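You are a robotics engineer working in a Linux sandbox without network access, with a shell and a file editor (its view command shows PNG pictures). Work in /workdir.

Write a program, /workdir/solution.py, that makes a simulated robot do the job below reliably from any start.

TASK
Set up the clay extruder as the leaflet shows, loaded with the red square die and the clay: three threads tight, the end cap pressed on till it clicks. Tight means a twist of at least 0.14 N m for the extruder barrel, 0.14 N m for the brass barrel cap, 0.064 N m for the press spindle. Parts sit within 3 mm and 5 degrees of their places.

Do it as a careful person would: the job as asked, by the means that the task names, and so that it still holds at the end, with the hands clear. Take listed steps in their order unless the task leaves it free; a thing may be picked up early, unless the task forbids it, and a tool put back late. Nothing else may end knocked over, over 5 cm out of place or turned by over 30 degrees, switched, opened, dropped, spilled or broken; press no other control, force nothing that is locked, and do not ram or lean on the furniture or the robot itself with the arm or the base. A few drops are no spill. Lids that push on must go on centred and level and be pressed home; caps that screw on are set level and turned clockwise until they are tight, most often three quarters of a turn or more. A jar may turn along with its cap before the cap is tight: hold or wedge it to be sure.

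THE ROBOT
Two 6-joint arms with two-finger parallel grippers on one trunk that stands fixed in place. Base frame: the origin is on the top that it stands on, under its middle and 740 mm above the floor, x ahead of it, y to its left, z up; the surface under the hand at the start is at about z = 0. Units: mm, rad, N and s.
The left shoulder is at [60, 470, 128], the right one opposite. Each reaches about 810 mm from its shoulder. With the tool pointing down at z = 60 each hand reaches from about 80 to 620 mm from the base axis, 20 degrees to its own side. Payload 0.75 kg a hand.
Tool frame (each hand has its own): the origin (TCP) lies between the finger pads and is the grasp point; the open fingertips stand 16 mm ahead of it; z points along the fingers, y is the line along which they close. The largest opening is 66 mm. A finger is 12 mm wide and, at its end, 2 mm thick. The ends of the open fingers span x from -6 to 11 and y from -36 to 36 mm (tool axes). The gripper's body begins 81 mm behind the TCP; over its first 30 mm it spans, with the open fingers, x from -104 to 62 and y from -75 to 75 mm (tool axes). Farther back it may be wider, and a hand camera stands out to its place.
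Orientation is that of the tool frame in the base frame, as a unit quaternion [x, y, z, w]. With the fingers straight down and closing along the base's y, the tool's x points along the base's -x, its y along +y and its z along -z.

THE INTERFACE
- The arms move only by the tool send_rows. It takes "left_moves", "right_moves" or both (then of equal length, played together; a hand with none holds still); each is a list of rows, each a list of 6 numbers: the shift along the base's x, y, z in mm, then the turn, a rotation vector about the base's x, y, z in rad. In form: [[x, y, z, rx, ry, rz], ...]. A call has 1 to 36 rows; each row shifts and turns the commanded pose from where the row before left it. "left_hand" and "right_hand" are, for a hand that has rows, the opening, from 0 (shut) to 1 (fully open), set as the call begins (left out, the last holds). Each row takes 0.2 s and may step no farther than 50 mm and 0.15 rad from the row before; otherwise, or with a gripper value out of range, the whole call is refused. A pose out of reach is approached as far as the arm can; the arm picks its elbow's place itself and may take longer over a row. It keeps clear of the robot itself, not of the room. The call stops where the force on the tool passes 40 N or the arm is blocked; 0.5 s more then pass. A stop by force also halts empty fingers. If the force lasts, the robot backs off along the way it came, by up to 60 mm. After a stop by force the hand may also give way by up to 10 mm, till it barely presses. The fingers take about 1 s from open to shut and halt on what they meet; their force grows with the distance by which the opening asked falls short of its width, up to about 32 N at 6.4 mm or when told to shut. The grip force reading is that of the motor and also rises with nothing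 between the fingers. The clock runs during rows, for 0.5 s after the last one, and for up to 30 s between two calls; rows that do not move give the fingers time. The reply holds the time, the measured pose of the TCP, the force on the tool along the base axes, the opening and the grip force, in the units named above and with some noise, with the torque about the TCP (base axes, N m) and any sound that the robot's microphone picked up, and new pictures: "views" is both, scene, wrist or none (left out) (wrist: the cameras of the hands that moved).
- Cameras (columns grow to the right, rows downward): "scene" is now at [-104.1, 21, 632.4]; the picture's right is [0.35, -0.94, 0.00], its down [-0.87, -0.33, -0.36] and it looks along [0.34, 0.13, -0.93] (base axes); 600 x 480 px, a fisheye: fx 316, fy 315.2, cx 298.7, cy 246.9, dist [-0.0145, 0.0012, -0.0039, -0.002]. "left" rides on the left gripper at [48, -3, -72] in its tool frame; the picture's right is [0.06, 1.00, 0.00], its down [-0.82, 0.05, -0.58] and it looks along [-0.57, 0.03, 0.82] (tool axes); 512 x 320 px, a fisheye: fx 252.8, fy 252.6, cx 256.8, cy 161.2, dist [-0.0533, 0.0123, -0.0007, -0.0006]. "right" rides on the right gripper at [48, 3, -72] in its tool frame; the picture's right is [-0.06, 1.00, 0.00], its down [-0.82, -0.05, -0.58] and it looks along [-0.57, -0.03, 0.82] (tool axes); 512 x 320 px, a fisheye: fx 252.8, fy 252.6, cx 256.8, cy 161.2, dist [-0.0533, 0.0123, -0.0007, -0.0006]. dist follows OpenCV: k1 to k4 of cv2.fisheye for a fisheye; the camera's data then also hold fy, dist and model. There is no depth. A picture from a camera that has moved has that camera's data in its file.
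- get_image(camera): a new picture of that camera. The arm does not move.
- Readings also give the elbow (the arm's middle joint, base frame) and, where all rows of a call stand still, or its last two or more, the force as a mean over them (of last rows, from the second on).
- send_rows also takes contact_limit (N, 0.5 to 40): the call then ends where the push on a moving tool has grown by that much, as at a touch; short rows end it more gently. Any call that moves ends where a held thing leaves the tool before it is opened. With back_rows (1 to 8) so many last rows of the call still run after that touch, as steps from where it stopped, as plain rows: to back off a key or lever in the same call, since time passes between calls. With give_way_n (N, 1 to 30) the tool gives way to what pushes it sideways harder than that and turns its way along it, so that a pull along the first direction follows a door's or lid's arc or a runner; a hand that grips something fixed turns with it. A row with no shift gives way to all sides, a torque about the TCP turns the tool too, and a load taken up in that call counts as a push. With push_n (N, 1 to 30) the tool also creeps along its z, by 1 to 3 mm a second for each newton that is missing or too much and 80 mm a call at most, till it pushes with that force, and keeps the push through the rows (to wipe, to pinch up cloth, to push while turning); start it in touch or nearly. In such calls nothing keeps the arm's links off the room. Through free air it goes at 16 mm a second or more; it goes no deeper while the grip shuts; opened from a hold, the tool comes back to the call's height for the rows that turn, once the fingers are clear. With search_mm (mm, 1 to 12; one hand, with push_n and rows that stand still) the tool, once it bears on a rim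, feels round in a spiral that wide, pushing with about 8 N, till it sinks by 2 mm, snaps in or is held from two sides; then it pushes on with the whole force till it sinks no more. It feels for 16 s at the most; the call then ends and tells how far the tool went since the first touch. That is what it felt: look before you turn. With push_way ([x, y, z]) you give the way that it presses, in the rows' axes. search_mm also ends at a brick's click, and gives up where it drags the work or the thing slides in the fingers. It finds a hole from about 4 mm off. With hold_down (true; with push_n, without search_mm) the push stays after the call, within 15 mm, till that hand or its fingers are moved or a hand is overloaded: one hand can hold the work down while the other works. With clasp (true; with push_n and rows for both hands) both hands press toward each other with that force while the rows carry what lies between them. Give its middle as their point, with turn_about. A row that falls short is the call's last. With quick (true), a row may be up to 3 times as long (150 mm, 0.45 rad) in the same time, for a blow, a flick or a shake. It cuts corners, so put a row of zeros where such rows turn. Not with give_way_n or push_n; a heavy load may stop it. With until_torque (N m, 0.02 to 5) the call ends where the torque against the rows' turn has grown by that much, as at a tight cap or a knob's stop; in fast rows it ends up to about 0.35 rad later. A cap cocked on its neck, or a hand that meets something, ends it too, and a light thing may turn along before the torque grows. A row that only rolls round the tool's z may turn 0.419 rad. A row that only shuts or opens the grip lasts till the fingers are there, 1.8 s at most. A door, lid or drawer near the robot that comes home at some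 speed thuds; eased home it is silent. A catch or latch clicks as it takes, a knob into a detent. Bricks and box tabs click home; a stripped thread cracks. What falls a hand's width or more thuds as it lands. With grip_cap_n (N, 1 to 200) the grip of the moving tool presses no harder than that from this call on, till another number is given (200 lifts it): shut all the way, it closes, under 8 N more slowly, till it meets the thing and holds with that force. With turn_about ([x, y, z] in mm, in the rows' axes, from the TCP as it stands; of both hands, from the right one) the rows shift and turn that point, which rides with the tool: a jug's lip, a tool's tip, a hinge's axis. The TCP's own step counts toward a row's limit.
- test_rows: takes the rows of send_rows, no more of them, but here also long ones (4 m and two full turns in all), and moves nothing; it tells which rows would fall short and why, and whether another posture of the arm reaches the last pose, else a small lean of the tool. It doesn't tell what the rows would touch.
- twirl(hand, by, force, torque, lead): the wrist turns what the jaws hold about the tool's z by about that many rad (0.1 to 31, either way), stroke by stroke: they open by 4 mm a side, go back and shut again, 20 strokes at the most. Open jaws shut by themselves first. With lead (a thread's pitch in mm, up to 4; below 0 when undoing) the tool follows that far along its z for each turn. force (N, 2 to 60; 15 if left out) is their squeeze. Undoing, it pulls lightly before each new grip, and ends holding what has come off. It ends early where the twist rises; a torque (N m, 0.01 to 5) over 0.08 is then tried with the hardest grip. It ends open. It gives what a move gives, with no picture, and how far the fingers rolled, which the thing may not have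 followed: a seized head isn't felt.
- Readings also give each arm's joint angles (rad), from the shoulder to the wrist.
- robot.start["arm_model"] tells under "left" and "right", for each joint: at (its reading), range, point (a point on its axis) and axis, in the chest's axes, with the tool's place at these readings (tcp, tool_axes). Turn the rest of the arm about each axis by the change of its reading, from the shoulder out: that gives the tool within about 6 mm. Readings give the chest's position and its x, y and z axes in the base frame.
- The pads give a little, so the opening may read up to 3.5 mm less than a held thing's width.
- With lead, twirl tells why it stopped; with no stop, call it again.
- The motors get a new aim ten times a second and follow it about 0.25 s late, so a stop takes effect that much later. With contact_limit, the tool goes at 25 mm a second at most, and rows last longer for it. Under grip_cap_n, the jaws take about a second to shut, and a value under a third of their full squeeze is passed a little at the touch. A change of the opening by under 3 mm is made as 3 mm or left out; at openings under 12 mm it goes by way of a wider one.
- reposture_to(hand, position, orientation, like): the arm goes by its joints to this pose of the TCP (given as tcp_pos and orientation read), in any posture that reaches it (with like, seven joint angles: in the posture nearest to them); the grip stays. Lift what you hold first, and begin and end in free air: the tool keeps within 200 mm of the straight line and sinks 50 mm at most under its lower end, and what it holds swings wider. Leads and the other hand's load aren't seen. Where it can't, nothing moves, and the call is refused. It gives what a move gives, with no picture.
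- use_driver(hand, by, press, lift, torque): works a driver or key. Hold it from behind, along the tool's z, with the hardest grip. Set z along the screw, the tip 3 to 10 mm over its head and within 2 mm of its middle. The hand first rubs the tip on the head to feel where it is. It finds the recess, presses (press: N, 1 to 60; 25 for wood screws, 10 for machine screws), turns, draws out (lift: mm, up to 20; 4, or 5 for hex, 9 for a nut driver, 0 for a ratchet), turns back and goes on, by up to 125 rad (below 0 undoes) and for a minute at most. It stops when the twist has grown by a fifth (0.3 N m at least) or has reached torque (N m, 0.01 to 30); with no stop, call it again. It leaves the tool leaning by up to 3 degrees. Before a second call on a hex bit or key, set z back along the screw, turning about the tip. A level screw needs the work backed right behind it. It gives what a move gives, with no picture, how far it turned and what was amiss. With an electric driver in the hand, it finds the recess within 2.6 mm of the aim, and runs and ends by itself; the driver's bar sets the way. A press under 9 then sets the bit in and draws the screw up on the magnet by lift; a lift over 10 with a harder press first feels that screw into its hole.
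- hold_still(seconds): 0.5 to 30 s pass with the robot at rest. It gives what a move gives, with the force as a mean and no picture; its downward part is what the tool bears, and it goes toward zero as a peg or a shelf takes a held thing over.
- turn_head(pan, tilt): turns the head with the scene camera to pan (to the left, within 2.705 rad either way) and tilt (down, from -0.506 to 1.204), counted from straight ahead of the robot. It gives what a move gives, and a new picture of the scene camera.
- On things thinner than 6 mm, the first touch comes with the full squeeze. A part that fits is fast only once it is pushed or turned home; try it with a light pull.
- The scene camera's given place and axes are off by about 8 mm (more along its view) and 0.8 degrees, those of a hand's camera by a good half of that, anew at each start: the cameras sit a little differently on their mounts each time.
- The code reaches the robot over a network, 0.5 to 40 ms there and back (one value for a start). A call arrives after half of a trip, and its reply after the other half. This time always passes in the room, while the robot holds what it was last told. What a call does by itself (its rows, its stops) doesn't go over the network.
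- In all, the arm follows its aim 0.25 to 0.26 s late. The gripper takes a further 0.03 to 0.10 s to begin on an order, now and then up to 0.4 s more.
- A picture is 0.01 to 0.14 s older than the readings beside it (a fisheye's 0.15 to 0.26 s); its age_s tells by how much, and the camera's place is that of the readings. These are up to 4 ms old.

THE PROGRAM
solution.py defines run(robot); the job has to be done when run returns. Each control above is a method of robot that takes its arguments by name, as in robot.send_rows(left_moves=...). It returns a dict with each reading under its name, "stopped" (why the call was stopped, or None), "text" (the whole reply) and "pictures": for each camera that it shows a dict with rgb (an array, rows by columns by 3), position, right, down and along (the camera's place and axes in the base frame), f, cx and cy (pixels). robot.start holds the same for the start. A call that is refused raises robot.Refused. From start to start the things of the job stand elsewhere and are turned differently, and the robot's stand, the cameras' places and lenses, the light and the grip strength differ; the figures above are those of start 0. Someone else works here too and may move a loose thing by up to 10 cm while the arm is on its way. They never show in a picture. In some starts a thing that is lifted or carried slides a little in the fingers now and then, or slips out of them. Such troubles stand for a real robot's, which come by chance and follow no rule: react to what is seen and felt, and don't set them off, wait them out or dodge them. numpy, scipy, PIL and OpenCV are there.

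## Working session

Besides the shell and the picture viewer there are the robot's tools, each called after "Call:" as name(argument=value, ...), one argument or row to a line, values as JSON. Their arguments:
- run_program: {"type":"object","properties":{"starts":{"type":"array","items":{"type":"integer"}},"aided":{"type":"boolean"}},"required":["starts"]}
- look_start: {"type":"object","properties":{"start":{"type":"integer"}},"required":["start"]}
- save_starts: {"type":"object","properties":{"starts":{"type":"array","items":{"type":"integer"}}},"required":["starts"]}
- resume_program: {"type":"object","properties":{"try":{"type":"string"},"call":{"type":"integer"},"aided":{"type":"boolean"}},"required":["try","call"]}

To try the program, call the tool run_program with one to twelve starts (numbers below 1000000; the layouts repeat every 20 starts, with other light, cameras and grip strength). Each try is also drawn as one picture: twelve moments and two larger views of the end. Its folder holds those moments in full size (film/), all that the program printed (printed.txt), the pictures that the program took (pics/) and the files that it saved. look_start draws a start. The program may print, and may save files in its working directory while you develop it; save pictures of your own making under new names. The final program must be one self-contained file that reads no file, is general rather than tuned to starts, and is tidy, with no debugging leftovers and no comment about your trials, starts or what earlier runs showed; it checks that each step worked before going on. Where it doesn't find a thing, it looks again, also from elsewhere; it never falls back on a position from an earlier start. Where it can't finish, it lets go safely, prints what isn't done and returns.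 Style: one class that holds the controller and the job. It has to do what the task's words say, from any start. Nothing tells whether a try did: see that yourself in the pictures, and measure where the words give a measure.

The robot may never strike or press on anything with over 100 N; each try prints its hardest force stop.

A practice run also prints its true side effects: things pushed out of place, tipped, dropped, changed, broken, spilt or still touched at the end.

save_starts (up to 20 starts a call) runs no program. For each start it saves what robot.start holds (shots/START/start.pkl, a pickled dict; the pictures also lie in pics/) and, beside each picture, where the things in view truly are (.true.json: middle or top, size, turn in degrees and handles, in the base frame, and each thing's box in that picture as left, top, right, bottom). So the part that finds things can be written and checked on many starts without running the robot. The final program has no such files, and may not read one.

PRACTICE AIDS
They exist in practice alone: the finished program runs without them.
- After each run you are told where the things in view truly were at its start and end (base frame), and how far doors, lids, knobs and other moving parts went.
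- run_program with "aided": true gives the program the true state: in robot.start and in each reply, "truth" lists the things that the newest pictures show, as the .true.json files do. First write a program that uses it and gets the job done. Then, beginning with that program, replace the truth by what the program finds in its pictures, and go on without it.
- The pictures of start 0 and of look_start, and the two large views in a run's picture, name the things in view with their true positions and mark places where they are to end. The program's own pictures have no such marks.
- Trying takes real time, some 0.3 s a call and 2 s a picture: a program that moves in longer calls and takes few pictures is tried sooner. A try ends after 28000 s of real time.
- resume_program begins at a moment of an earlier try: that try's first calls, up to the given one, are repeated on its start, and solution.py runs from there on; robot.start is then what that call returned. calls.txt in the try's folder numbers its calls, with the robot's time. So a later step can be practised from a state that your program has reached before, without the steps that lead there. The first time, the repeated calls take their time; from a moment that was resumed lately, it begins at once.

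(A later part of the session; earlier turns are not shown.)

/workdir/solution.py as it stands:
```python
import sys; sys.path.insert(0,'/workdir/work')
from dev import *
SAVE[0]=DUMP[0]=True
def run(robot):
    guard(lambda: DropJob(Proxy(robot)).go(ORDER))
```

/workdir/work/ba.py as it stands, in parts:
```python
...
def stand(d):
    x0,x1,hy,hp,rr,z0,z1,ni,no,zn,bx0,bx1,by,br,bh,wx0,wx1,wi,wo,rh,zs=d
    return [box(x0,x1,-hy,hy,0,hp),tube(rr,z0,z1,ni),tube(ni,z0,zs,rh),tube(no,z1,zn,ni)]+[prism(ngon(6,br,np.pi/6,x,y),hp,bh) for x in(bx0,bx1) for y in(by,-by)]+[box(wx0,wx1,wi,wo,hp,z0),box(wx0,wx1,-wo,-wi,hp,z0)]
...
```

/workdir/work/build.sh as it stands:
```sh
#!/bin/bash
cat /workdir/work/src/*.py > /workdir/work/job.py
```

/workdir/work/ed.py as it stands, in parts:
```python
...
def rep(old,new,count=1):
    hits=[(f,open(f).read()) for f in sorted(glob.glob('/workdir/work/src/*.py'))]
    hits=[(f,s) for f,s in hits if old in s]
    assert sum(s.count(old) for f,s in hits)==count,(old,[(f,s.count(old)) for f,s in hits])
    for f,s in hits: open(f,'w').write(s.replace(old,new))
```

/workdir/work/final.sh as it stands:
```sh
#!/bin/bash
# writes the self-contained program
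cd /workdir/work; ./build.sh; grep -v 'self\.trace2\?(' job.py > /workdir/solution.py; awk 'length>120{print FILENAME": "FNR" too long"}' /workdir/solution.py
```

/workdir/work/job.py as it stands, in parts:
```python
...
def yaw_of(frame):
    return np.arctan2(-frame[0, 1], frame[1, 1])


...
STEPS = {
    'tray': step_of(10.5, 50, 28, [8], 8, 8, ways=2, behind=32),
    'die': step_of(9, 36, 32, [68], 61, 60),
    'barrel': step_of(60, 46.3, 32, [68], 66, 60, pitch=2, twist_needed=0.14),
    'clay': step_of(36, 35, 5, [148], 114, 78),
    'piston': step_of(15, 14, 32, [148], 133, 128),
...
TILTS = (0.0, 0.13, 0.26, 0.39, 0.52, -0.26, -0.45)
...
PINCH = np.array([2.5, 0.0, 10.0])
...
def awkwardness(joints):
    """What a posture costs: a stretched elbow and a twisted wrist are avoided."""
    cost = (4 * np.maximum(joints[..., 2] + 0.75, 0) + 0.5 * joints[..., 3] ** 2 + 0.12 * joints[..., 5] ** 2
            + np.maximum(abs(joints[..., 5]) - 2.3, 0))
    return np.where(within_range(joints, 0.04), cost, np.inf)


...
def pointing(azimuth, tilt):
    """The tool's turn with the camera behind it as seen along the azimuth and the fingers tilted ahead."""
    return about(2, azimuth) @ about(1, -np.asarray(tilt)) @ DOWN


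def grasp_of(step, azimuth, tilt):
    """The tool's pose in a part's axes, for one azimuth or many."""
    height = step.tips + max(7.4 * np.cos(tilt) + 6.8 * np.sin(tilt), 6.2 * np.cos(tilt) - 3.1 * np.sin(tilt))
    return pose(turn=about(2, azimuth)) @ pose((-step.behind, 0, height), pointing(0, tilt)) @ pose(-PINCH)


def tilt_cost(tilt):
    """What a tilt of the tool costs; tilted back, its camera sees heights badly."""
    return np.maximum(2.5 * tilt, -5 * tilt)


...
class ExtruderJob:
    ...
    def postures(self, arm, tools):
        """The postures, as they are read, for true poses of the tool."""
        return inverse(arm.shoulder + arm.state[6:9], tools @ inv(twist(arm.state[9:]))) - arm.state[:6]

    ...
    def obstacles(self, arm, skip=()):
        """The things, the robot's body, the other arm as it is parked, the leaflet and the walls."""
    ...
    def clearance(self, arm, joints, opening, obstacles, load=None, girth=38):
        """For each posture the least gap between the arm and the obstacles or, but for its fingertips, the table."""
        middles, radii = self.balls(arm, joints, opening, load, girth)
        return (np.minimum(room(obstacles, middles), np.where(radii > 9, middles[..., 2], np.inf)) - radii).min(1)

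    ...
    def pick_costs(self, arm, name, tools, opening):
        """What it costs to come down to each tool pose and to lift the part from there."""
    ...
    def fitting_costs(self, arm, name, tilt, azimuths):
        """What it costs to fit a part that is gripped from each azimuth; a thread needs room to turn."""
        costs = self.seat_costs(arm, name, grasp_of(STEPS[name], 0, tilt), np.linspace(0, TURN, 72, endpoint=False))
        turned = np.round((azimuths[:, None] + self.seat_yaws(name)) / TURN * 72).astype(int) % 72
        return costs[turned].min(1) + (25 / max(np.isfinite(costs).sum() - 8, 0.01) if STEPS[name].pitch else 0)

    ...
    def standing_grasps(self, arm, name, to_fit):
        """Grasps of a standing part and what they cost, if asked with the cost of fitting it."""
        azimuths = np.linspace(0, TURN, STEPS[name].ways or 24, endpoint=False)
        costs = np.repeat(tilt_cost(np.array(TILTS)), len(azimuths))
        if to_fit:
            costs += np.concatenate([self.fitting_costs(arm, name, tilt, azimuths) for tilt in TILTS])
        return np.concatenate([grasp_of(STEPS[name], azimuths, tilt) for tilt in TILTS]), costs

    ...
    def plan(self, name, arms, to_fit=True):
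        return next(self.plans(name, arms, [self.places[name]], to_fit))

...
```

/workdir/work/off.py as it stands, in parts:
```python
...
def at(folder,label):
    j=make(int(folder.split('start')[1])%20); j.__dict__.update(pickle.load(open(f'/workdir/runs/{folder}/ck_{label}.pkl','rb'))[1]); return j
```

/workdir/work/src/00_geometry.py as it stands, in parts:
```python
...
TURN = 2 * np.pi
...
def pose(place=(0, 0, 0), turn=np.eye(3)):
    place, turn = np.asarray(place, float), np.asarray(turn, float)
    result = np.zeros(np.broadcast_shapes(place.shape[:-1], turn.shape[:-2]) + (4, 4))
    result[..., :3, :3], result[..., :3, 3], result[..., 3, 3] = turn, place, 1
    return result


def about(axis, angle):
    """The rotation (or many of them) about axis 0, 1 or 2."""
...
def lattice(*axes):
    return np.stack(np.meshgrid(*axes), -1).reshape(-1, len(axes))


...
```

```bash
cd /workdir/work; cat dev.py; grep -E "SETBACK|DROP|UPSET|EXAM|ADVANCE|SURVEY" ../runs/039_start160/log.txt | cut -c1-260 | head -14; ls ../runs/039_start160/ck_* | head -20
```

```text
import sys,os,pickle,time,traceback,json
sys.path.insert(0,'/workdir/work')
import numpy as np, cv2
import job
from job import *
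np.set_printoptions(precision=1,suppress=True,linewidth=220)
TN={'tray':'catch tray','block':'spindle block','cap':'brass barrel cap','wheel':'hand wheel','barrel':'extruder barrel','clay':'terracotta clay roll','die':'square die','spindle':'press spindle'}
LOG=open('log.txt','a')
def log(*a):
    print(f'[{P.n}]',*a,file=LOG,flush=True)
class P:
    n=0
class Proxy:
    def __init__(s,r): s.r=r; s.start=r.start; s.Refused=r.Refused; s.truth={}; s.when={}; s.pic=None
    def __getattr__(s,k):
        f=getattr(s.r,k)
        def g(**kw):
            rep=f(**kw); P.n+=1
            for t in rep.get('truth') or []: s.truth[t['name']]=t; s.when[t['name']]=P.n
            for c in (rep.get('pictures') or {}).values(): s.pic=c
            if rep.get('stopped'): log('STOP',k,rep['stopped'])
            for line in rep['text'].split('\n'):
                if 'sound' in line.lower() or 'hear' in line.lower(): log('SOUND',line,rep.get('heard'))
            return rep
        return g
def overlay(view,items,name,scale=2):
    im=cv2.resize((255*(view.rgb[:,:,::-1]/255.)**.75).astype(np.uint8),None,fx=scale,fy=scale,interpolation=cv2.INTER_CUBIC)
    for frame,solids in items:
        try: px=edges_of(view,frame,solids,1.2)[1]
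        except Exception: continue
        for u,v in (px+.5)*scale:
            if 0<=u<im.shape[1] and 0<=v<im.shape[0]: im[int(v),int(u)]=(255,0,255)
    cv2.imwrite(name,im,[cv2.IMWRITE_JPEG_QUALITY,92,cv2.IMWRITE_JPEG_SAMPLING_FACTOR,cv2.IMWRITE_JPEG_SAMPLING_FACTOR_444])
_mv=job.make_view
def mv(p):
    v=_mv(p); v.rgb=p['rgb']; v.n=P.n; v.k=0; return v
job.make_view=mv
_fit=job.fit
SAVE=[True]; DUMP=[True]
def fit2(view,solids,place,mean,cov,reaches,blockers=()):
    r=_fit(view,solids,place,mean,cov,reaches,blockers)
    if view.rgb.shape[1]==512:
        view.k+=1; who=sys._getframe(1).f_code.co_name
        if who=='register': who=sys._getframe(2).f_code.co_name
        if who=='recognise' and r.found<.5: return r
        d=untwist(inv(place(mean))@place(r.state))
        log(f' fit {view.n}_{view.k} {who} found {r.found:.2f} merit {r.merit:.2f} moved',d[:3],np.degrees(d[3:]))
        if DUMP[0]:
            nm=[k for k,t in KINDS.items() if t.solids is solids]; nm=nm[0] if nm else who
            cam=view.camera(view.eye.state) if hasattr(view,'eye') else None
            pickle.dump(dict(name=nm,who=who,rgb=view.rgb,mask=np.packbits(view.mask),focal=view.focal,middle=view.middle,bend=view.bend,frame=place(r.state),prior=place(mean),found=r.found,cam=cam,blockers=blockers,solids=solids),open(f'f{view.n:04d}_{view.k}.pkl','wb'))
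        if SAVE[0]: overlay(view,[(place(r.state),solids)],f'o{view.n:04d}_{view.k}.jpg')
    return r
job.fit=fit2
class Dev(ExtruderJob):
    def tr(s,name):
        t=s.robot.truth.get(TN.get(name,name)); return t and (t['centre'],t['yaw'],t['tilt'],t['foot_top_z'])
    def ft(s,arm):
        r=s.reply; n=arm.name
        return f"F{np.array(r.get(n+'_mean force',r[n+'_ft_force']))} T{np.round(r[n+'_wrist_torque'],2).tolist()} open {r[n+'_opening']} grip {r[n+'_finger_force']}"
    def follow(s,arm,path,*a,**k):
        q0=s.posture(arm); out=super().follow(arm,path,*a,**k)
        if len(path):
            q=s.posture(arm); e=s.tool(arm)[:3,3]-s.tool(arm,path[-1])[:3,3]
            f=sys._getframe(1); f=f.f_back if f.f_code.co_name=='glide' else f
            log('  go',arm.name[0],f.f_code.co_name,len(path),'at',s.tool(arm)[:3,3],'err',e,'dq',(1000*(q-path[-1])).round().astype(int))
        return out
    def mark(s,label):
        d={k:v for k,v in s.__dict__.items() if k not in('robot','reply','overviews','setbacks')}
        pickle.dump((P.n,d),open(f'ck_{label}.pkl','wb')); log('CHECKPOINT',label)
    def restore(s,folder,label):
        P.n,d=pickle.load(open(f'/workdir/runs/{folder}/ck_{label}.pkl','rb')); s.__dict__.update(d)
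    def foot(s,arm): return s.held_at(arm)[:3,3]
    def trace(s,arm,name,turned,felt,excess):
        log('  tw',name,round(turned/TURN,3),felt[-1],round(excess[-1],2),s.foot(arm),s.opening(arm))
    def trace2(s,arm,name,off):
        log('INSPECT',name,off[:3],np.degrees(off[3:]),'truth',s.tr(name),'stand',s.stand[:2,3])
    def setback(s,e):
        log('SETBACK',type(e).__name__ if type(e) is not RuntimeError else '',e,'<',' '.join(f.name for f in traceback.extract_tb(e.__traceback__)[1:]))
    def advance(s,name):
        s.mark(f'{P.n}'); log('ADVANCE',name,'t',s.reply['t']); super().advance(name)
    def take(s,name,to_fit):
        arm=super().take(name,to_fit); T=s.tool(arm)
        log('TOOK',name,arm.name,'fit' if to_fit else 'aside','at',(T@arm.grip)[:3,3],'tilt %.2f'%np.arccos(-T[2,2]),s.ft(arm),s.tr(name)); return arm
    def check_grip(s,arm):
        g=arm.grip; v=super().check_grip(arm); d=untwist(inv(g)@arm.grip)
        if norm(d[:3])>1.5 or norm(d[3:])>.04: log('SLID',arm.held,d[:3],np.degrees(d[3:]),s.tr(arm.held))
        t=s.tr(arm.held); W=s.tool(arm)@arm.grip
        if t: log(' GRIP',arm.held,'est-true',apply(W,(0,0,KINDS[arm.held].height/2))-t[0],'lean %.1f true %s'%(np.degrees(np.arccos(W[2,2])),t[2]),'at',s.foot(arm))
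        return v
    def lower(s,arm,goal,rims):
        n=P.n; ok=super().lower(arm,goal,rims); at=s.held_at(arm)
        log('LOWER',arm.held,ok,P.n-n,s.foot(arm),'lean %.0f'%np.degrees(np.arccos(at[2,2])),s.ft(arm),s.tr(arm.held)); return ok
    def screw(s,arm,yaw):
        super().screw(arm,yaw); log('TIGHT',arm.held,s.ft(arm))
    def survey(s):
        super().survey(); log('SURVEY missing',s.missing())
        for n in s.upset:
            w=s.places.get(n); log('UPSET',n,None if w is None else (apply(w,KINDS[n].height/2*UP),round(np.degrees(tip_of(w))),round(np.degrees(yaw_of(w)))),'truth',s.tr(n))
    def identify(s,name):
        super().identify(name)
        if name in s.upset:
            w=s.places[name]; log('EXAM',name,apply(w,KINDS[name].height/2*UP),round(np.degrees(tip_of(w))),round(np.degrees(yaw_of(w))),'truth',s.tr(name))
    def run(s):
        super().run(); log('FINAL',*[f"{n} {s.tr(n)[0][2]:.0f} yaw {s.tr(n)[1]:.0f} tilt {s.tr(n)[2]}" for n in ('die',) if s.tr(n)],'age',s.robot.when.get('square die'))
    def txt(s): return ' | '.join(l for l in s.reply['text'].split('\n') if not any(l.startswith(k) for k in ('left_','right_','t:','chest','head','truth')))[:500]
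def guard(f):
    try: f()
    except Exception:
        log(traceback.format_exc()); print('EXC',traceback.format_exc()[-400:])
class Drop(Dev):
    """dev test: lets parts fall on their way, then runs the normal recovery till they stand again"""
    armed=None
    def glide(s,arm,path,ease=1):
        if s.armed and arm.held==s.armed and sys._getframe(1).f_code.co_name=='travel':
            s.armed=None; k=max(1,int(len(path)*s.rng.uniform(.15,.6)))
            s.follow(arm,path[:k]); log('DROP',arm.held,'at',(s.tool(arm)@arm.grip)[:3,3])
            s.follow(arm,path[k:k+3],**{arm.name+'_hand':1.0}); s.reply=s.robot.hold_still(seconds=2); s.set_fingers(arm,0)
            raise RuntimeError('dropped on purpose')
        return super().glide(arm,path,ease)
    def recover(s,name,drop=True):
        dropped=not drop
        for attempt in range(8):
            try:
                if not s.informed:
                    s.take_stock(keep=attempt%3!=2 and name in [a.held for a in s.arms]); s.informed=True
                if name in s.fitted: return
                if dropped and name in s.places and upright(s.places[name]) and not any(a.held for a in s.arms):
                    if name=='spindle' or s.mounted(name): s.examine2(name); return
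                    if s.examine2(name): return
                if not dropped: s.armed=name; dropped=True
                s.advance(name)
            except (RuntimeError,s.robot.Refused) as e:
                s.setback(e); s.informed=False
    def examine2(s,name):
        if name in FALLS and name in s.loose():
            s.identify(name); return upright(s.places[name])
        plan=s.choose(name,s.arms,False); s.set_fingers(plan.arm,66)
        s.hover(plan.arm,s.places[name]@plan.grasp,plan.over+55,plan.over); s.examine(plan.arm,name,8)
        return upright(s.places[name])
    def drops(s,names):
        s.rng=np.random.default_rng(int(abs(s.reply['left_tcp_pos'][0]*1000)))
        for name in s.rng.permutation(names).tolist():
            s.recover(name); s.armed=None; log('RESULT',name,s.tr(name)); 
        s.persist(s.tidy)
        for arm in s.arms:
            s.persist(lambda: s.free_hand(arm,keep=False)); s.persist(lambda: s.park(arm))
class DropJob(Dev):
    """dev test: the whole job, letting each part fall once early in its carry"""
    def glide(s,arm,path,ease=1):
        if arm.held in s.todo and arm.lean is None and sys._getframe(1).f_code.co_name=='travel' and len(path)>5:
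            s.todo.remove(arm.held); k=min(int(s.rng.integers(3,11)),len(path)-3)
            s.follow(arm,path[:k]); log('DROP',arm.held,'at',(s.tool(arm)@arm.grip)[:3,3])
            s.follow(arm,path[k:k+2],**{arm.name+'_hand':1.0}); s.reply=s.robot.hold_still(seconds=2); s.set_fingers(arm,0)
            raise RuntimeError('dropped on purpose')
        return super().glide(arm,path,ease)
    def go(s,names):
        s.rng=np.random.default_rng(int(abs(s.reply['left_tcp_pos'][0]*1000))); s.todo=set(names); s.run()
[10] SURVEY missing []
[39] ADVANCE tray t 87.3
[55] DROP tray at [312.5 173.2  61.4]
[58] SETBACK  dropped on purpose < advance advance deliver bring carry hover travel glide
[65] SURVEY missing []
[65] UPSET tray (array([313.3, 169.4,   9. ]), 0, -46) truth ([319.0, 176.0, 9.0], -136.0, 0, [0.0, 18.0])
[65] ADVANCE tray t 122.0
[65] SETBACK  the tray cannot be gripped where it stands < advance advance pick take take choose
[71] SURVEY missing []
[71] UPSET tray (array([313. , 169.4,   9. ]), 0, -46) truth ([319.0, 176.0, 9.0], -136.0, 0, [0.0, 18.0])
[71] ADVANCE tray t 133.2
[71] SETBACK  the tray cannot be gripped where it stands < advance advance pick take take choose
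[77] SURVEY missing []
[77] UPSET tray (array([313. , 169.5,   9. ]), 0, -46) truth ([319.0, 176.0, 9.0], -136.0, 0, [0.0, 18.0])
../runs/039_start160/ck_113.pkl
../runs/039_start160/ck_143.pkl
../runs/039_start160/ck_168.pkl
../runs/039_start160/ck_179.pkl
../runs/039_start160/ck_224.pkl
../runs/039_start160/ck_283.pkl
../runs/039_start160/ck_326.pkl
../runs/039_start160/ck_372.pkl
../runs/039_start160/ck_39.pkl
../runs/039_start160/ck_431.pkl
../runs/039_start160/ck_65.pkl
../runs/039_start160/ck_71.pkl
../runs/039_start160/ck_77.pkl
../runs/039_start160/ck_83.pkl
```

```bash
cd /workdir/work; export OMP_NUM_THREADS=1 OPENBLAS_NUM_THREADS=1; cat > t_x.py <<'E'
from off import *
j=at('039_start160',65)
print({k:(v[:3,3].round(),round(np.degrees(yaw_of(v)))) for k,v in j.places.items()}, j.stand[:3,3])
name='tray'
for arm in j.arms:
    for to_fit in (True,False):
        grasps,later=j.standing_grasps(arm,name,to_fit)
        tools=j.places[name]@grasps
        q=j.postures(arm,tools)
        c=j.pick_costs(arm,name,tools,66)
        print(arm.name,to_fit,'later',later,'\n pick',c,'\n awk',awkwardness(q))
    print(j.clearance(arm,q,66,j.obstacles(arm,(name,))))
E
python t_x.py; ls ../runs/039_start160/pics | head -30
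```

```text
000_left.json
000_left.png
000_right.json
000_right.png
000_scene.json
000_scene.png
010_scene.json
010_scene.png
011_scene.json
011_scene.png
014_left.json
014_left.png
016_left.json
016_left.png
018_left.json
018_left.png
021_left.json
021_left.png
024_left.json
024_left.png
027_left.json
027_left.png
029_left.json
029_left.png
032_right.json
032_right.png
034_right.json
034_right.png
036_right.json
036_right.pngTraceback (most recent call last):
  File "/workdir/work/t_x.py", line 2, in <module>
    j=at('039_start160',65)
  File "/workdir/work/off.py", line 20, in at
    j=make(int(folder.split('start')[1])%20); j.__dict__.update(pickle.load(open(f'/workdir/runs/{folder}/ck_{label}.pkl','rb'))[1]); return j
  File "/workdir/work/off.py", line 8, in make
    j=ExtruderJob(Record(start=st)); T=TR[str(s)]
  File "/workdir/work/job.py", line 765, in __init__
    self.setbacks = (RuntimeError, ValueError, LookupError, robot.Refused)
                                                            ^^^^^^^^^^^^^
AttributeError: 'types.SimpleNamespace' object has no attribute 'Refused'
```

```bash
cd /workdir/work; export OMP_NUM_THREADS=1 OPENBLAS_NUM_THREADS=1; sed -i 's/Record(start=st)/Record(start=st,Refused=KeyError)/' off.py; python t_x.py; cat m4.py; ls ../runs/039_start160/pics | grep scene.png | head -8
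```

```text
{'block': (array([ 313., -172.,    0.]), 6), 'spindle': (array([ 313., -172.,    6.]), 6), 'cap': (array([269.,  91.,   0.]), 0), 'wheel': (array([ 212., -122.,    0.]), 5), 'barrel': (array([340., 392.,   0.]), 0), 'clay': (array([ 26., 144.,   0.]), 0), 'die': (array([485., 322.,   0.]), 0), 'round die': (array([244., 176.,   0.]), 0), 'triangle die': (array([246., 317.,   0.]), 0), 'piston': (array([117.,  49.,   0.]), 0), 'end cap': (array([ 194., -244.,    0.]), 0), 'tray': (array([313., 169.,   0.]), -46)} [341.6 -24.9   0. ]
left True later [0.2 0.2 0.6 0.6 1.  1.  1.4 1.4 1.8 1.8 2.2 2.2 inf inf] 
 pick [inf inf inf inf inf inf inf inf inf inf inf inf inf inf] 
 awk [ 0. inf  0. inf  0. inf  0. inf inf inf  0. inf  0. inf]
left False later [-0.  -0.   0.3  0.3  0.7  0.7  1.   1.   1.3  1.3  1.3  1.3  2.2  2.2] 
 pick [inf inf inf inf inf inf inf inf inf inf inf inf inf inf] 
 awk [ 0. inf  0. inf  0. inf  0. inf inf inf  0. inf  0. inf]
[-0.4 19.5 -0.3 19.9 -0.4 20.2 -0.6 20.5 -1.  20.8 -1.2 18.9 -1.7 18. ]
right True later [0.2 0.2 0.6 0.6 1.  1.  1.4 1.4 1.9 1.9 1.7 1.7 4.1 4.1] 
 pick [inf inf inf inf inf inf inf inf inf inf inf inf inf inf] 
 awk [inf inf inf inf inf inf inf inf inf inf inf inf inf inf]
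right False later [-0.  -0.   0.3  0.3  0.7  0.7  1.   1.   1.3  1.3  1.3  1.3  2.2  2.2] 
 pick [inf inf inf inf inf inf inf inf inf inf inf inf inf inf] 
 awk [inf inf inf inf inf inf inf inf inf inf inf inf inf inf]
[ -6.1  -1.2  -6.    5.8 -10.6  -2.8 -17.5  -7.4 -15.2  -8.1   5.9  -6.5   0.1  -6.1]
import sys,cv2,numpy as np
# m4.py cols x0,y0,x1,y1 path...
cols=int(sys.argv[1]); x0,y0,x1,y1=map(int,sys.argv[2].split(','))
import glob
ims=[]
for p in sys.argv[3:]:
    f=glob.glob('/workdir/runs/'+p.replace('/','*/o',1)+'.jpg') if not p.startswith('/') else [p]
    im=cv2.imread(f[0])[y0:y1,x0:x1].copy(); cv2.putText(im,p[-22:],(4,14),0,.45,(0,255,255),1); ims.append(im)
while len(ims)%cols: ims.append(0*ims[0])
cv2.imwrite('a.png',np.vstack([np.hstack(ims[i:i+cols]) for i in range(0,len(ims),cols)]))
000_scene.png
010_scene.png
011_scene.png
079_scene.png
080_scene.png
086_scene.png
087_scene.png
093_scene.png
```

```bash
cd /workdir/work; export OMP_NUM_THREADS=1 OPENBLAS_NUM_THREADS=1; cp -r src src_old7; cat ed.py; cat > e12.py <<'E'
from ed import rep
rep('40_arm','''def grasp_of(step, azimuth, tilt):
    """The tool's pose in a part's axes, for one azimuth or many."""
    height = step.tips + max(7.4 * np.cos(tilt) + 6.8 * np.sin(tilt), 6.2 * np.cos(tilt) - 3.1 * np.sin(tilt))
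    return pose(turn=about(2, azimuth)) @ pose((-step.behind, 0, height), pointing(0, tilt)) @ pose(-PINCH)
''','''def grasp_of(step, azimuth, tilt, ahead=0.0):
    """The tool's pose in a part's axes, for one azimuth or many, so far ahead of where the part is held to fit it."""
    height = step.tips + max(7.4 * np.cos(tilt) + 6.8 * np.sin(tilt), 6.2 * np.cos(tilt) - 3.1 * np.sin(tilt))
    return pose(turn=about(2, azimuth)) @ pose((ahead - step.behind, 0, height), pointing(0, tilt)) @ pose(-PINCH)
''')
rep('70_handling','''        azimuths = np.linspace(0, TURN, STEPS[name].ways or 24, endpoint=False)
        costs = np.repeat(tilt_cost(np.array(TILTS)), len(azimuths))
        if to_fit:
            costs += np.concatenate([self.fitting_costs(arm, name, tilt, azimuths) for tilt in TILTS])
        return np.concatenate([grasp_of(STEPS[name], azimuths, tilt) for tilt in TILTS]), costs
''','''        step = STEPS[name]
        azimuths = np.linspace(0, TURN, step.ways or 24, endpoint=False)
        holds = lattice(TILTS, [0] if to_fit else np.unique(step.behind * np.arange(3)))
        costs = np.repeat(tilt_cost(holds[:, 0]) + holds[:, 1] / 100, len(azimuths))
        if to_fit:
            costs += np.concatenate([self.fitting_costs(arm, name, tilt, azimuths) for tilt in TILTS])
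        return np.concatenate([grasp_of(step, azimuths, tilt, ahead) for tilt, ahead in holds]), costs
''')
E
python e12.py; ./build.sh; cat >> t_x.py <<'E'
p=j.plan('tray',j.arms,False); print(p.cost,p.arm and p.arm.name,p.opening)
E
python t_x.py | tail -1; cat src/00_geometry.py src/30_vision.py
```

```text
import glob
def rep(old,new,count=1):
    hits=[(f,open(f).read()) for f in sorted(glob.glob('/workdir/work/src/*.py'))]
    hits=[(f,s) for f,s in hits if old in s]
    assert sum(s.count(old) for f,s in hits)==count,(old,[(f,s.count(old)) for f,s in hits])
    for f,s in hits: open(f,'w').write(s.replace(old,new))
[ -6.1  -1.2  -6.    5.8 -10.6  -2.8 -17.5  -7.4 -15.2  -8.1   5.9  -6.5   0.1  -6.1]
"""Sets up the clay extruder as its leaflet shows.

The head camera finds the stand and the parts. Each hand then calibrates itself on the stand, picks a
part under its own camera, measures how the part lies in the fingers and fits it with a gentle push.
Units are mm, rad, N and s; a pose is a 4 x 4 matrix.
"""
from itertools import chain
from types import SimpleNamespace as Record

import cv2
import numpy as np
from numpy.linalg import norm
from scipy.spatial.transform import Rotation

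TURN = 2 * np.pi
UP = np.array([0.0, 0.0, 1.0])


# ---------------------------------------------------------------- poses

def pose(place=(0, 0, 0), turn=np.eye(3)):
    place, turn = np.asarray(place, float), np.asarray(turn, float)
    result = np.zeros(np.broadcast_shapes(place.shape[:-1], turn.shape[:-2]) + (4, 4))
    result[..., :3, :3], result[..., :3, 3], result[..., 3, 3] = turn, place, 1
    return result


def about(axis, angle):
    """The rotation (or many of them) about axis 0, 1 or 2."""
    angle = np.asarray(angle, float)
    i, j = (axis + 1) % 3, (axis + 2) % 3
    result = np.zeros(angle.shape + (3, 3))
    result[..., axis, axis] = 1
    result[..., i, i] = result[..., j, j] = np.cos(angle)
    result[..., j, i], result[..., i, j] = np.sin(angle), -np.sin(angle)
    return result


def standing(x=0.0, y=0.0, z=0.0, yaw=0.0):
    return pose((x, y, z), about(2, yaw))


def yaw_of(frame):
    return np.arctan2(-frame[0, 1], frame[1, 1])


def tip_of(frame):
    return np.arccos(np.clip(frame[2, 2], -1, 1))


def upright(frame):
    return tip_of(frame) < 1


def grounded(frame):
    return standing(*frame[:2, 3], 0, yaw_of(frame))


def raised(frames, height):
    return pose(height * UP) @ frames


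def inv(frame):
    return np.linalg.inv(frame)


def apply(frame, points):
    return np.asarray(points, float) @ frame[:3, :3].T + frame[:3, 3]


def twist(step):
    """The pose of a shift and a rotation vector."""
    return pose(step[:3], cv2.Rodrigues(np.array(step[3:6], float))[0])


def untwist(frame):
    return np.r_[frame[:3, 3], Rotation.from_matrix(frame[:3, :3]).as_rotvec()]


def alike(one, other):
    """Tells whether two poses put a thing's axis in about the same place."""
    return norm((one - other)[:2, 3]) < 10 and one[:3, 2] @ other[:3, 2] > 0.9


def row_between(before, after):
    """The shift and the turn, both along the base's axes, from one pose to another."""
    return untwist(pose(after[:3, 3] - before[:3, 3], after[:3, :3] @ before[:3, :3].T))


def wrap(angle, period=TURN):
    return (angle + period / 2) % period - period / 2


def lattice(*axes):
    return np.stack(np.meshgrid(*axes), -1).reshape(-1, len(axes))


def span(reach, step):
    count = int(reach / step)
    return np.arange(-count, count + 1) * float(step)


# ---------------------------------------------------------------- pictures

def make_view(picture):
    """A picture as brightness, red and blue in logarithms, with its lens and a mask of what is of no use."""
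    logs = np.log(cv2.GaussianBlur(picture['rgb'].astype(np.float32), (0, 0), 0.7) + 20)
    height, width = logs.shape[:2]
    rows, columns = np.mgrid[:height, :width]
    mask = np.hypot(columns - width / 2, rows - height / 2) > picture['f']
    mask[:3] = mask[-3:] = mask[:, :3] = mask[:, -3:] = True
    left, _, right = np.linalg.svd(np.c_[picture['right'], picture['down'], picture['along']])
    return Record(tones=np.dstack([logs.mean(2), logs[..., 0] - logs[..., 1], logs[..., 2] - logs[..., 1]]),
                  focal=np.array([picture['f'], picture['fy']]), middle=np.array([picture['cx'], picture['cy']]),
                  bend=picture['dist'], mask=mask.astype(np.uint8), given=pose(picture['position'], left @ right),
                  flows={}, table=None)


def project(view, points):
    """Pixels of points that are given in the fisheye's own axes."""
    radius = np.hypot(points[..., 0], points[..., 1]) + 1e-9
    angle = np.minimum(np.arctan2(radius, points[..., 2]), 1.5)
    scale = angle * np.polyval(np.r_[view.bend[::-1], 1], angle ** 2) / radius
    return view.middle + view.focal * points[..., :2] * scale[..., None]


def read_at(image, pixels, outside=0):
    """The image's values at a table (rows by columns by 2) of pixels."""
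    return cv2.remap(image, pixels.astype(np.float32), None, cv2.INTER_LINEAR, borderValue=outside)


def silhouette(view, frame, solids):
    """The pixels that the solids cover; frame is their pose in the camera's axes."""
    image = np.zeros_like(view.mask)
    for solid in solids:
        points = apply(frame, outline([solid], inv(frame)[:3, 3], 4)[0])
        if (points[:, 2] > 0).sum() > 2:
            pixels = project(view, points[points[:, 2] > 0])
            cv2.fillConvexPoly(image, cv2.convexHull(pixels.round().astype(np.int32)), 1)
    return image


def grown(image, pixels):
    return cv2.dilate(image, cv2.getStructuringElement(cv2.MORPH_ELLIPSE, (2 * pixels + 1,) * 2))


def changed(before, after):
    """The pixels near which a picture shows something that an earlier one from about the same place did not."""
    near = np.ones((5, 5), np.uint8)
    beyond = after - np.clip(after, cv2.erode(before, near), cv2.dilate(before, near))
    return grown((cv2.GaussianBlur(norm(beyond, axis=2), (0, 0), 1.5) > 0.03).astype(np.uint8), 4)


def table_tones(view):
    """What the bare table would look like at each pixel, with its light and shade."""
    if view.table is None:
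        pixels = project(view, apply(inv(view.camera(view.eye.state)), TABLE_POINTS))[None]
        usual = np.median(read_at(view.tones, pixels)[read_at(view.mask, pixels, 1) == 0], 0)
        apart = view.tones - usual
        bare = ((norm(apart[..., 1:], axis=2) < 0.05) & (view.mask == 0)).astype(np.float32)
        shade, weight = (cv2.GaussianBlur(image, (0, 0), 25) for image in (bare * apart[..., 0], bare))
        view.table = usual + (shade / (weight + 0.02))[..., None] * (1, 0, 0)
    return view.table


def likeness(view, thing):
    """How well each pixel has the thing's colour, from 0 to 1."""
    apart = (((view.tones - table_tones(view) - thing.colour) / thing.spread) ** 2).sum(2)
    return ((view.mask == 0) / (1 + (apart / 4.5) ** 3)).astype(np.float32)


def colour_score(view, frame, thing):
    """The share of the thing's colour inside its patch, less that around the thing."""
    like, free = likeness(view, thing), view.mask == 0
    patch = silhouette(view, frame, thing.patch) > 0
    whole = silhouette(view, frame, thing.solids)
    around = (grown(whole, 5) > grown(whole, 1)) & free
    if (patch & free).sum() < max(10, 0.3 * patch.sum()) or not around.any():
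        return 0.0
    return like[patch & free].mean() - like[around].mean()


def edges_of(view, frame, solids, step, blockers=()):
    """The visible edge points of solids: their places, pixels, normals in the picture and weights.

    Solids that are given as a pair of arrays are ready points and directions.
    Blockers are pairs of solids and their pose in the camera's axes.
    """
    if isinstance(solids, tuple):
        points, ways = solids
        keep = np.ones(len(points), bool)
    else:
        points, ways = outline(solids, inv(frame)[:3, 3], step)
        keep = ~hidden(solids, points, inv(frame)[:3, 3])
    for others, where in blockers:
        keep &= ~hidden(others, apply(inv(where) @ frame, points), inv(where)[:3, 3])
    pixels = project(view, apply(frame, points))
    along = (project(view, apply(frame, points + 0.1 * ways)) - pixels) * 10 * step
    length = norm(along, axis=1) + 1e-9
    keep &= read_at(view.mask, pixels[None], 1)[0] == 0
    normals = np.c_[-along[:, 1], along[:, 0]] / length[:, None]
    return points[keep], pixels[keep], normals[keep], np.minimum(length[keep] / 4, 1)


def flow(view, blur):
    """The blurred field of edge directions, as doubled angles."""
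    if blur not in view.flows:
        dx, dy = (cv2.Sobel(view.tones, cv2.CV_32F, *order) / 8 for order in ((1, 0), (0, 1)))
        xx, xy, yy = (dx * dx).sum(2), (dx * dy).sum(2), (dy * dy).sum(2)
        strength = np.sqrt(xx + yy) + 1e-6
        gain = (view.mask == 0) / strength / (strength + 0.04)
        view.flows[blur] = cv2.GaussianBlur(np.dstack([(xx - yy) * gain, 2 * xy * gain]), (0, 0), blur)
    return view.flows[blur]


def shift_scores(view, frame, solids, shifts, blur, blockers=()):
    """How well the solids' edges lie on the picture's, for each shift along their own axes."""
    points, _, normals, weights = edges_of(view, frame, solids, 4, blockers)
    if len(points) < 5:
        return np.zeros(len(shifts))
    doubled = np.c_[normals[:, 0] ** 2 - normals[:, 1] ** 2, 2 * normals.prod(1)] * weights[:, None] / weights.sum()
    return np.concatenate([
        np.einsum('spk,pk->s', read_at(flow(view, blur), project(view, apply(frame, points + some[:, None]))), doubled)
        for some in np.array_split(shifts, 1 + len(shifts) // 500)])


def best_shift(view, solids, place, mean, cov, blur, blockers):
    """Shifts the solids, as far as the covariance allows, onto the picture's edges. Gives the score and the state."""
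    frame, moves = place(mean), slopes(place, mean)[:3]
    eye, spread = inv(frame)[:3, 3], moves @ cov @ moves.T
    step = 1.2 * blur * max(norm(eye), 60) / view.focal[0]
    axes = np.linalg.svd(eye[None])[2]
    reaches = 3 * np.sqrt(np.diag(axes @ spread @ axes.T))
    shifts = lattice(span(reaches[0], 2.5 * step), span(reaches[1], step), span(reaches[2], step)) @ axes
    unlikely = np.einsum('si,ij,sj->s', shifts, np.linalg.inv(spread + step ** 2 / 4 * np.eye(3)), shifts)
    shifts, unlikely = shifts[unlikely < 10], unlikely[unlikely < 10]
    scores = shift_scores(view, frame, solids, shifts, blur, blockers) * (1 - 0.015 * unlikely)
    shift = np.linalg.solve(spread + step ** 2 / 12 * np.eye(3), shifts[scores.argmax()])
    return scores.max(), mean + cov @ moves.T @ shift


def nearest_edges(view, pixels, normals, reach):
    """For each pixel the offset along its normal to the likeliest edge, and that edge's strength."""
    offsets = np.arange(-reach - 1.5, reach + 1.6, 0.5)
    line = pixels[:, None] + offsets[:, None] * normals[:, None]
    aside = 1.5 * np.c_[normals[:, 1], -normals[:, 0]][:, None]
    profile = sum(cv2.remap(view.tones, (line + side * aside).astype(np.float32), None, cv2.INTER_CUBIC,
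                            borderMode=cv2.BORDER_REPLICATE) for side in (-1, 0, 1)) / 3
    slope = norm(profile[:, 4:] - profile[:, :-4], axis=2) / 2
    before, here, after, offsets = slope[:, :-2], slope[:, 1:-1], slope[:, 2:], offsets[3:-3]
    merit = ((here >= before) & (here > after) & (read_at(view.mask, line[:, 3:-3], 1) == 0)) * np.minimum(here, 0.08)
    merit = merit * np.exp(-0.5 * (offsets / (0.6 * reach)) ** 2)
    best = np.arange(len(pixels)), merit.argmax(1)
    fraction = 0.25 * (before - after)[best] / np.minimum((before - 2 * here + after)[best], -1e-9)
    found = merit[best] > 0
    return np.where(found, offsets[best[1]] + fraction, 0), np.where(found, here[best], 0)


def slopes(place, state):
    """The twist of the pose place(state) per unit of each number of the state."""
    back = inv(place(state))
    steps = np.array([back @ place(state + step) - np.eye(4) for step in 1e-5 * np.eye(len(state))]) / 1e-5
    return np.vstack([steps[:, :3, 3].T, steps[:, 2, 1], steps[:, 0, 2], steps[:, 1, 0]])


def refine(view, solids, place, mean, cov, state, reaches, blockers):
    """Draws the solids' edges to the nearest of the picture's, which are sought within each reach (pixels) in turn."""
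    prior = np.linalg.inv(cov)
    for reach in reaches:
        frame = place(state)
        points, pixels, normals, weights = edges_of(view, frame, solids, 2, blockers)
        if weights.sum() < 4:
            return Record(state=mean, cov=cov, found=0.0, merit=0.0)
        offsets, strength = nearest_edges(view, pixels, normals, reach)
        rates = np.stack([((project(view, apply(frame @ twist(step), points)) - pixels) * normals).sum(1) / 1e-5
                          for step in 1e-5 * np.eye(6)], 1) @ slopes(place, state)
        trust = weights * np.clip((strength - 0.012) / 0.04, 0, 1) * min(2, 120 / weights.sum())
        step = np.zeros(len(state))
        for _ in range(4):
            pull = rates.T * trust / (1 + ((rates @ step - offsets) / (0.25 * reach)) ** 2) ** 1.5
            step = np.linalg.solve(pull @ rates + prior, pull @ offsets - prior @ (state - mean))
        state = state + step
    miss = rates @ step - offsets
    match = np.minimum(strength / 0.05, 1) * np.exp(-2 * miss ** 2)
    telling = weights * np.sqrt((rates @ np.linalg.inv(rates.T * weights @ rates + prior) * rates).sum(1))
    return Record(state=state, cov=np.linalg.inv(pull @ rates + prior),
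                  found=np.average((abs(miss) < 1) & (strength > 0.02), weights=weights),
                  merit=np.average(match, weights=telling) - 0.002 * (state - mean) @ prior @ (state - mean))


def fit(view, solids, place, mean, cov, reaches, blockers=()):
    """Fits the solids' edges to the picture. place(state) is their pose in the camera's axes.

    The state has a Gaussian prior. A coarse search, over shifts and the most doubtful turn, gives the starts.
    The result holds the new state, its covariance, the share of edges found and a merit to compare fits by.
    """
    turns = slopes(place, mean)[3:]
    sizes, axes = np.linalg.eigh(turns @ cov @ turns.T)
    lever = cov @ turns.T @ axes[:, -1] / sizes[-1]
    angles = span(1.6 * np.sqrt(sizes[-1]), 0.045)
    rest = cov - np.outer(lever, lever) * max(sizes[-1] - 0.025 ** 2, 0)
    starts = sorted((best_shift(view, solids, place, mean + angle * lever, rest, reaches[0] / 3, blockers)
                     for angle in angles), key=lambda start: -start[0])
    results = [refine(view, solids, place, mean, cov, state, reaches, blockers) for _, state in starts[:3]]
    return max(results, key=lambda result: result.merit)


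def colour_peaks(view, thing, possible, count):
    """Poses on the table where the thing's footprint best covers its colour; possible tells where it may be."""
    cell = 2.5
    xs, ys = np.arange(-40, 620, cell), np.arange(-580, 580, cell)
    ground = np.dstack([*np.meshgrid(xs, ys), np.full((len(ys), len(xs)), thing.level)])
    chart = read_at(likeness(view, thing), project(view, apply(inv(view.camera(view.eye.state)), ground)))
    size = norm(apply(thing.rest, outline(thing.patch, UP, 4)[0])[:, :2], axis=1).max()
    cells = np.dstack(np.meshgrid(span(size + 12, cell), span(size + 12, cell), [thing.level]))
    scores = []
    for yaw in thing.yaws:
        gap = distance(thing.patch, apply(inv(standing(yaw=yaw) @ thing.rest), cells))
        inside, around = gap < 0.01, (gap > 4) & (gap < 11)
        scores.append(cv2.filter2D(chart, -1, inside / inside.sum() - 0.8 * around / around.sum()))
    best, which = np.max(scores, 0) * possible(thing, ground), np.argmax(scores, 0)
    peaks = []
    while len(peaks) < count and best.max() > 0.12:
        row, column = np.unravel_index(best.argmax(), best.shape)
        peaks += [standing(xs[column], ys[row], 0, thing.yaws[which[row, column]] + flip) @ thing.rest
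                  for flip in thing.flips]
        cv2.circle(best, (int(column), int(row)), int(max(size, 20) / cell), 0, -1)
    return peaks

Traceback (most recent call last):
  File "/workdir/work/e12.py", line 2, in <module>
    rep('40_arm','''def grasp_of(step, azimuth, tilt):
    ~~~^^^^^^^^^^^^^^^^^^^^^^^^^^^^^^^^^^^^^^^^^^^^^^^
  File "/workdir/work/ed.py", line 5, in rep
    assert sum(s.count(old) for f,s in hits)==count,(old,[(f,s.count(old)) for f,s in hits])
           ^^^^^^^^^^^^^^^^^^^^^^^^^^^^^^^^^^^^^^^^
AssertionError: ('40_arm', [])
Traceback (most recent call last):
  File "/workdir/work/t_x.py", line 13, in <module>
    p=j.plan('tray',j.arms,False); print(p.cost,p.arm and p.arm.name,p.opening)
                                                                     ^^^^^^^^^
AttributeError: 'types.SimpleNamespace' object has no attribute 'opening'
```

```bash
cd /workdir/work; export OMP_NUM_THREADS=1 OPENBLAS_NUM_THREADS=1; sed -i "s/^rep('40_arm',/rep(/; s/^rep('70_handling',/rep(/" e12.py; python e12.py; ./build.sh; python t_x.py | tail -1; ./final.sh; grep -n "trace\|setback(" ../solution.py; python -c "import ast;ast.parse(open('../solution.py').read())"
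```

```text
0.3269199164653869 left 66.0
1865:                self.setback(setback)
1883:                self.setback(setback)
1885:    def setback(self, setback):
```

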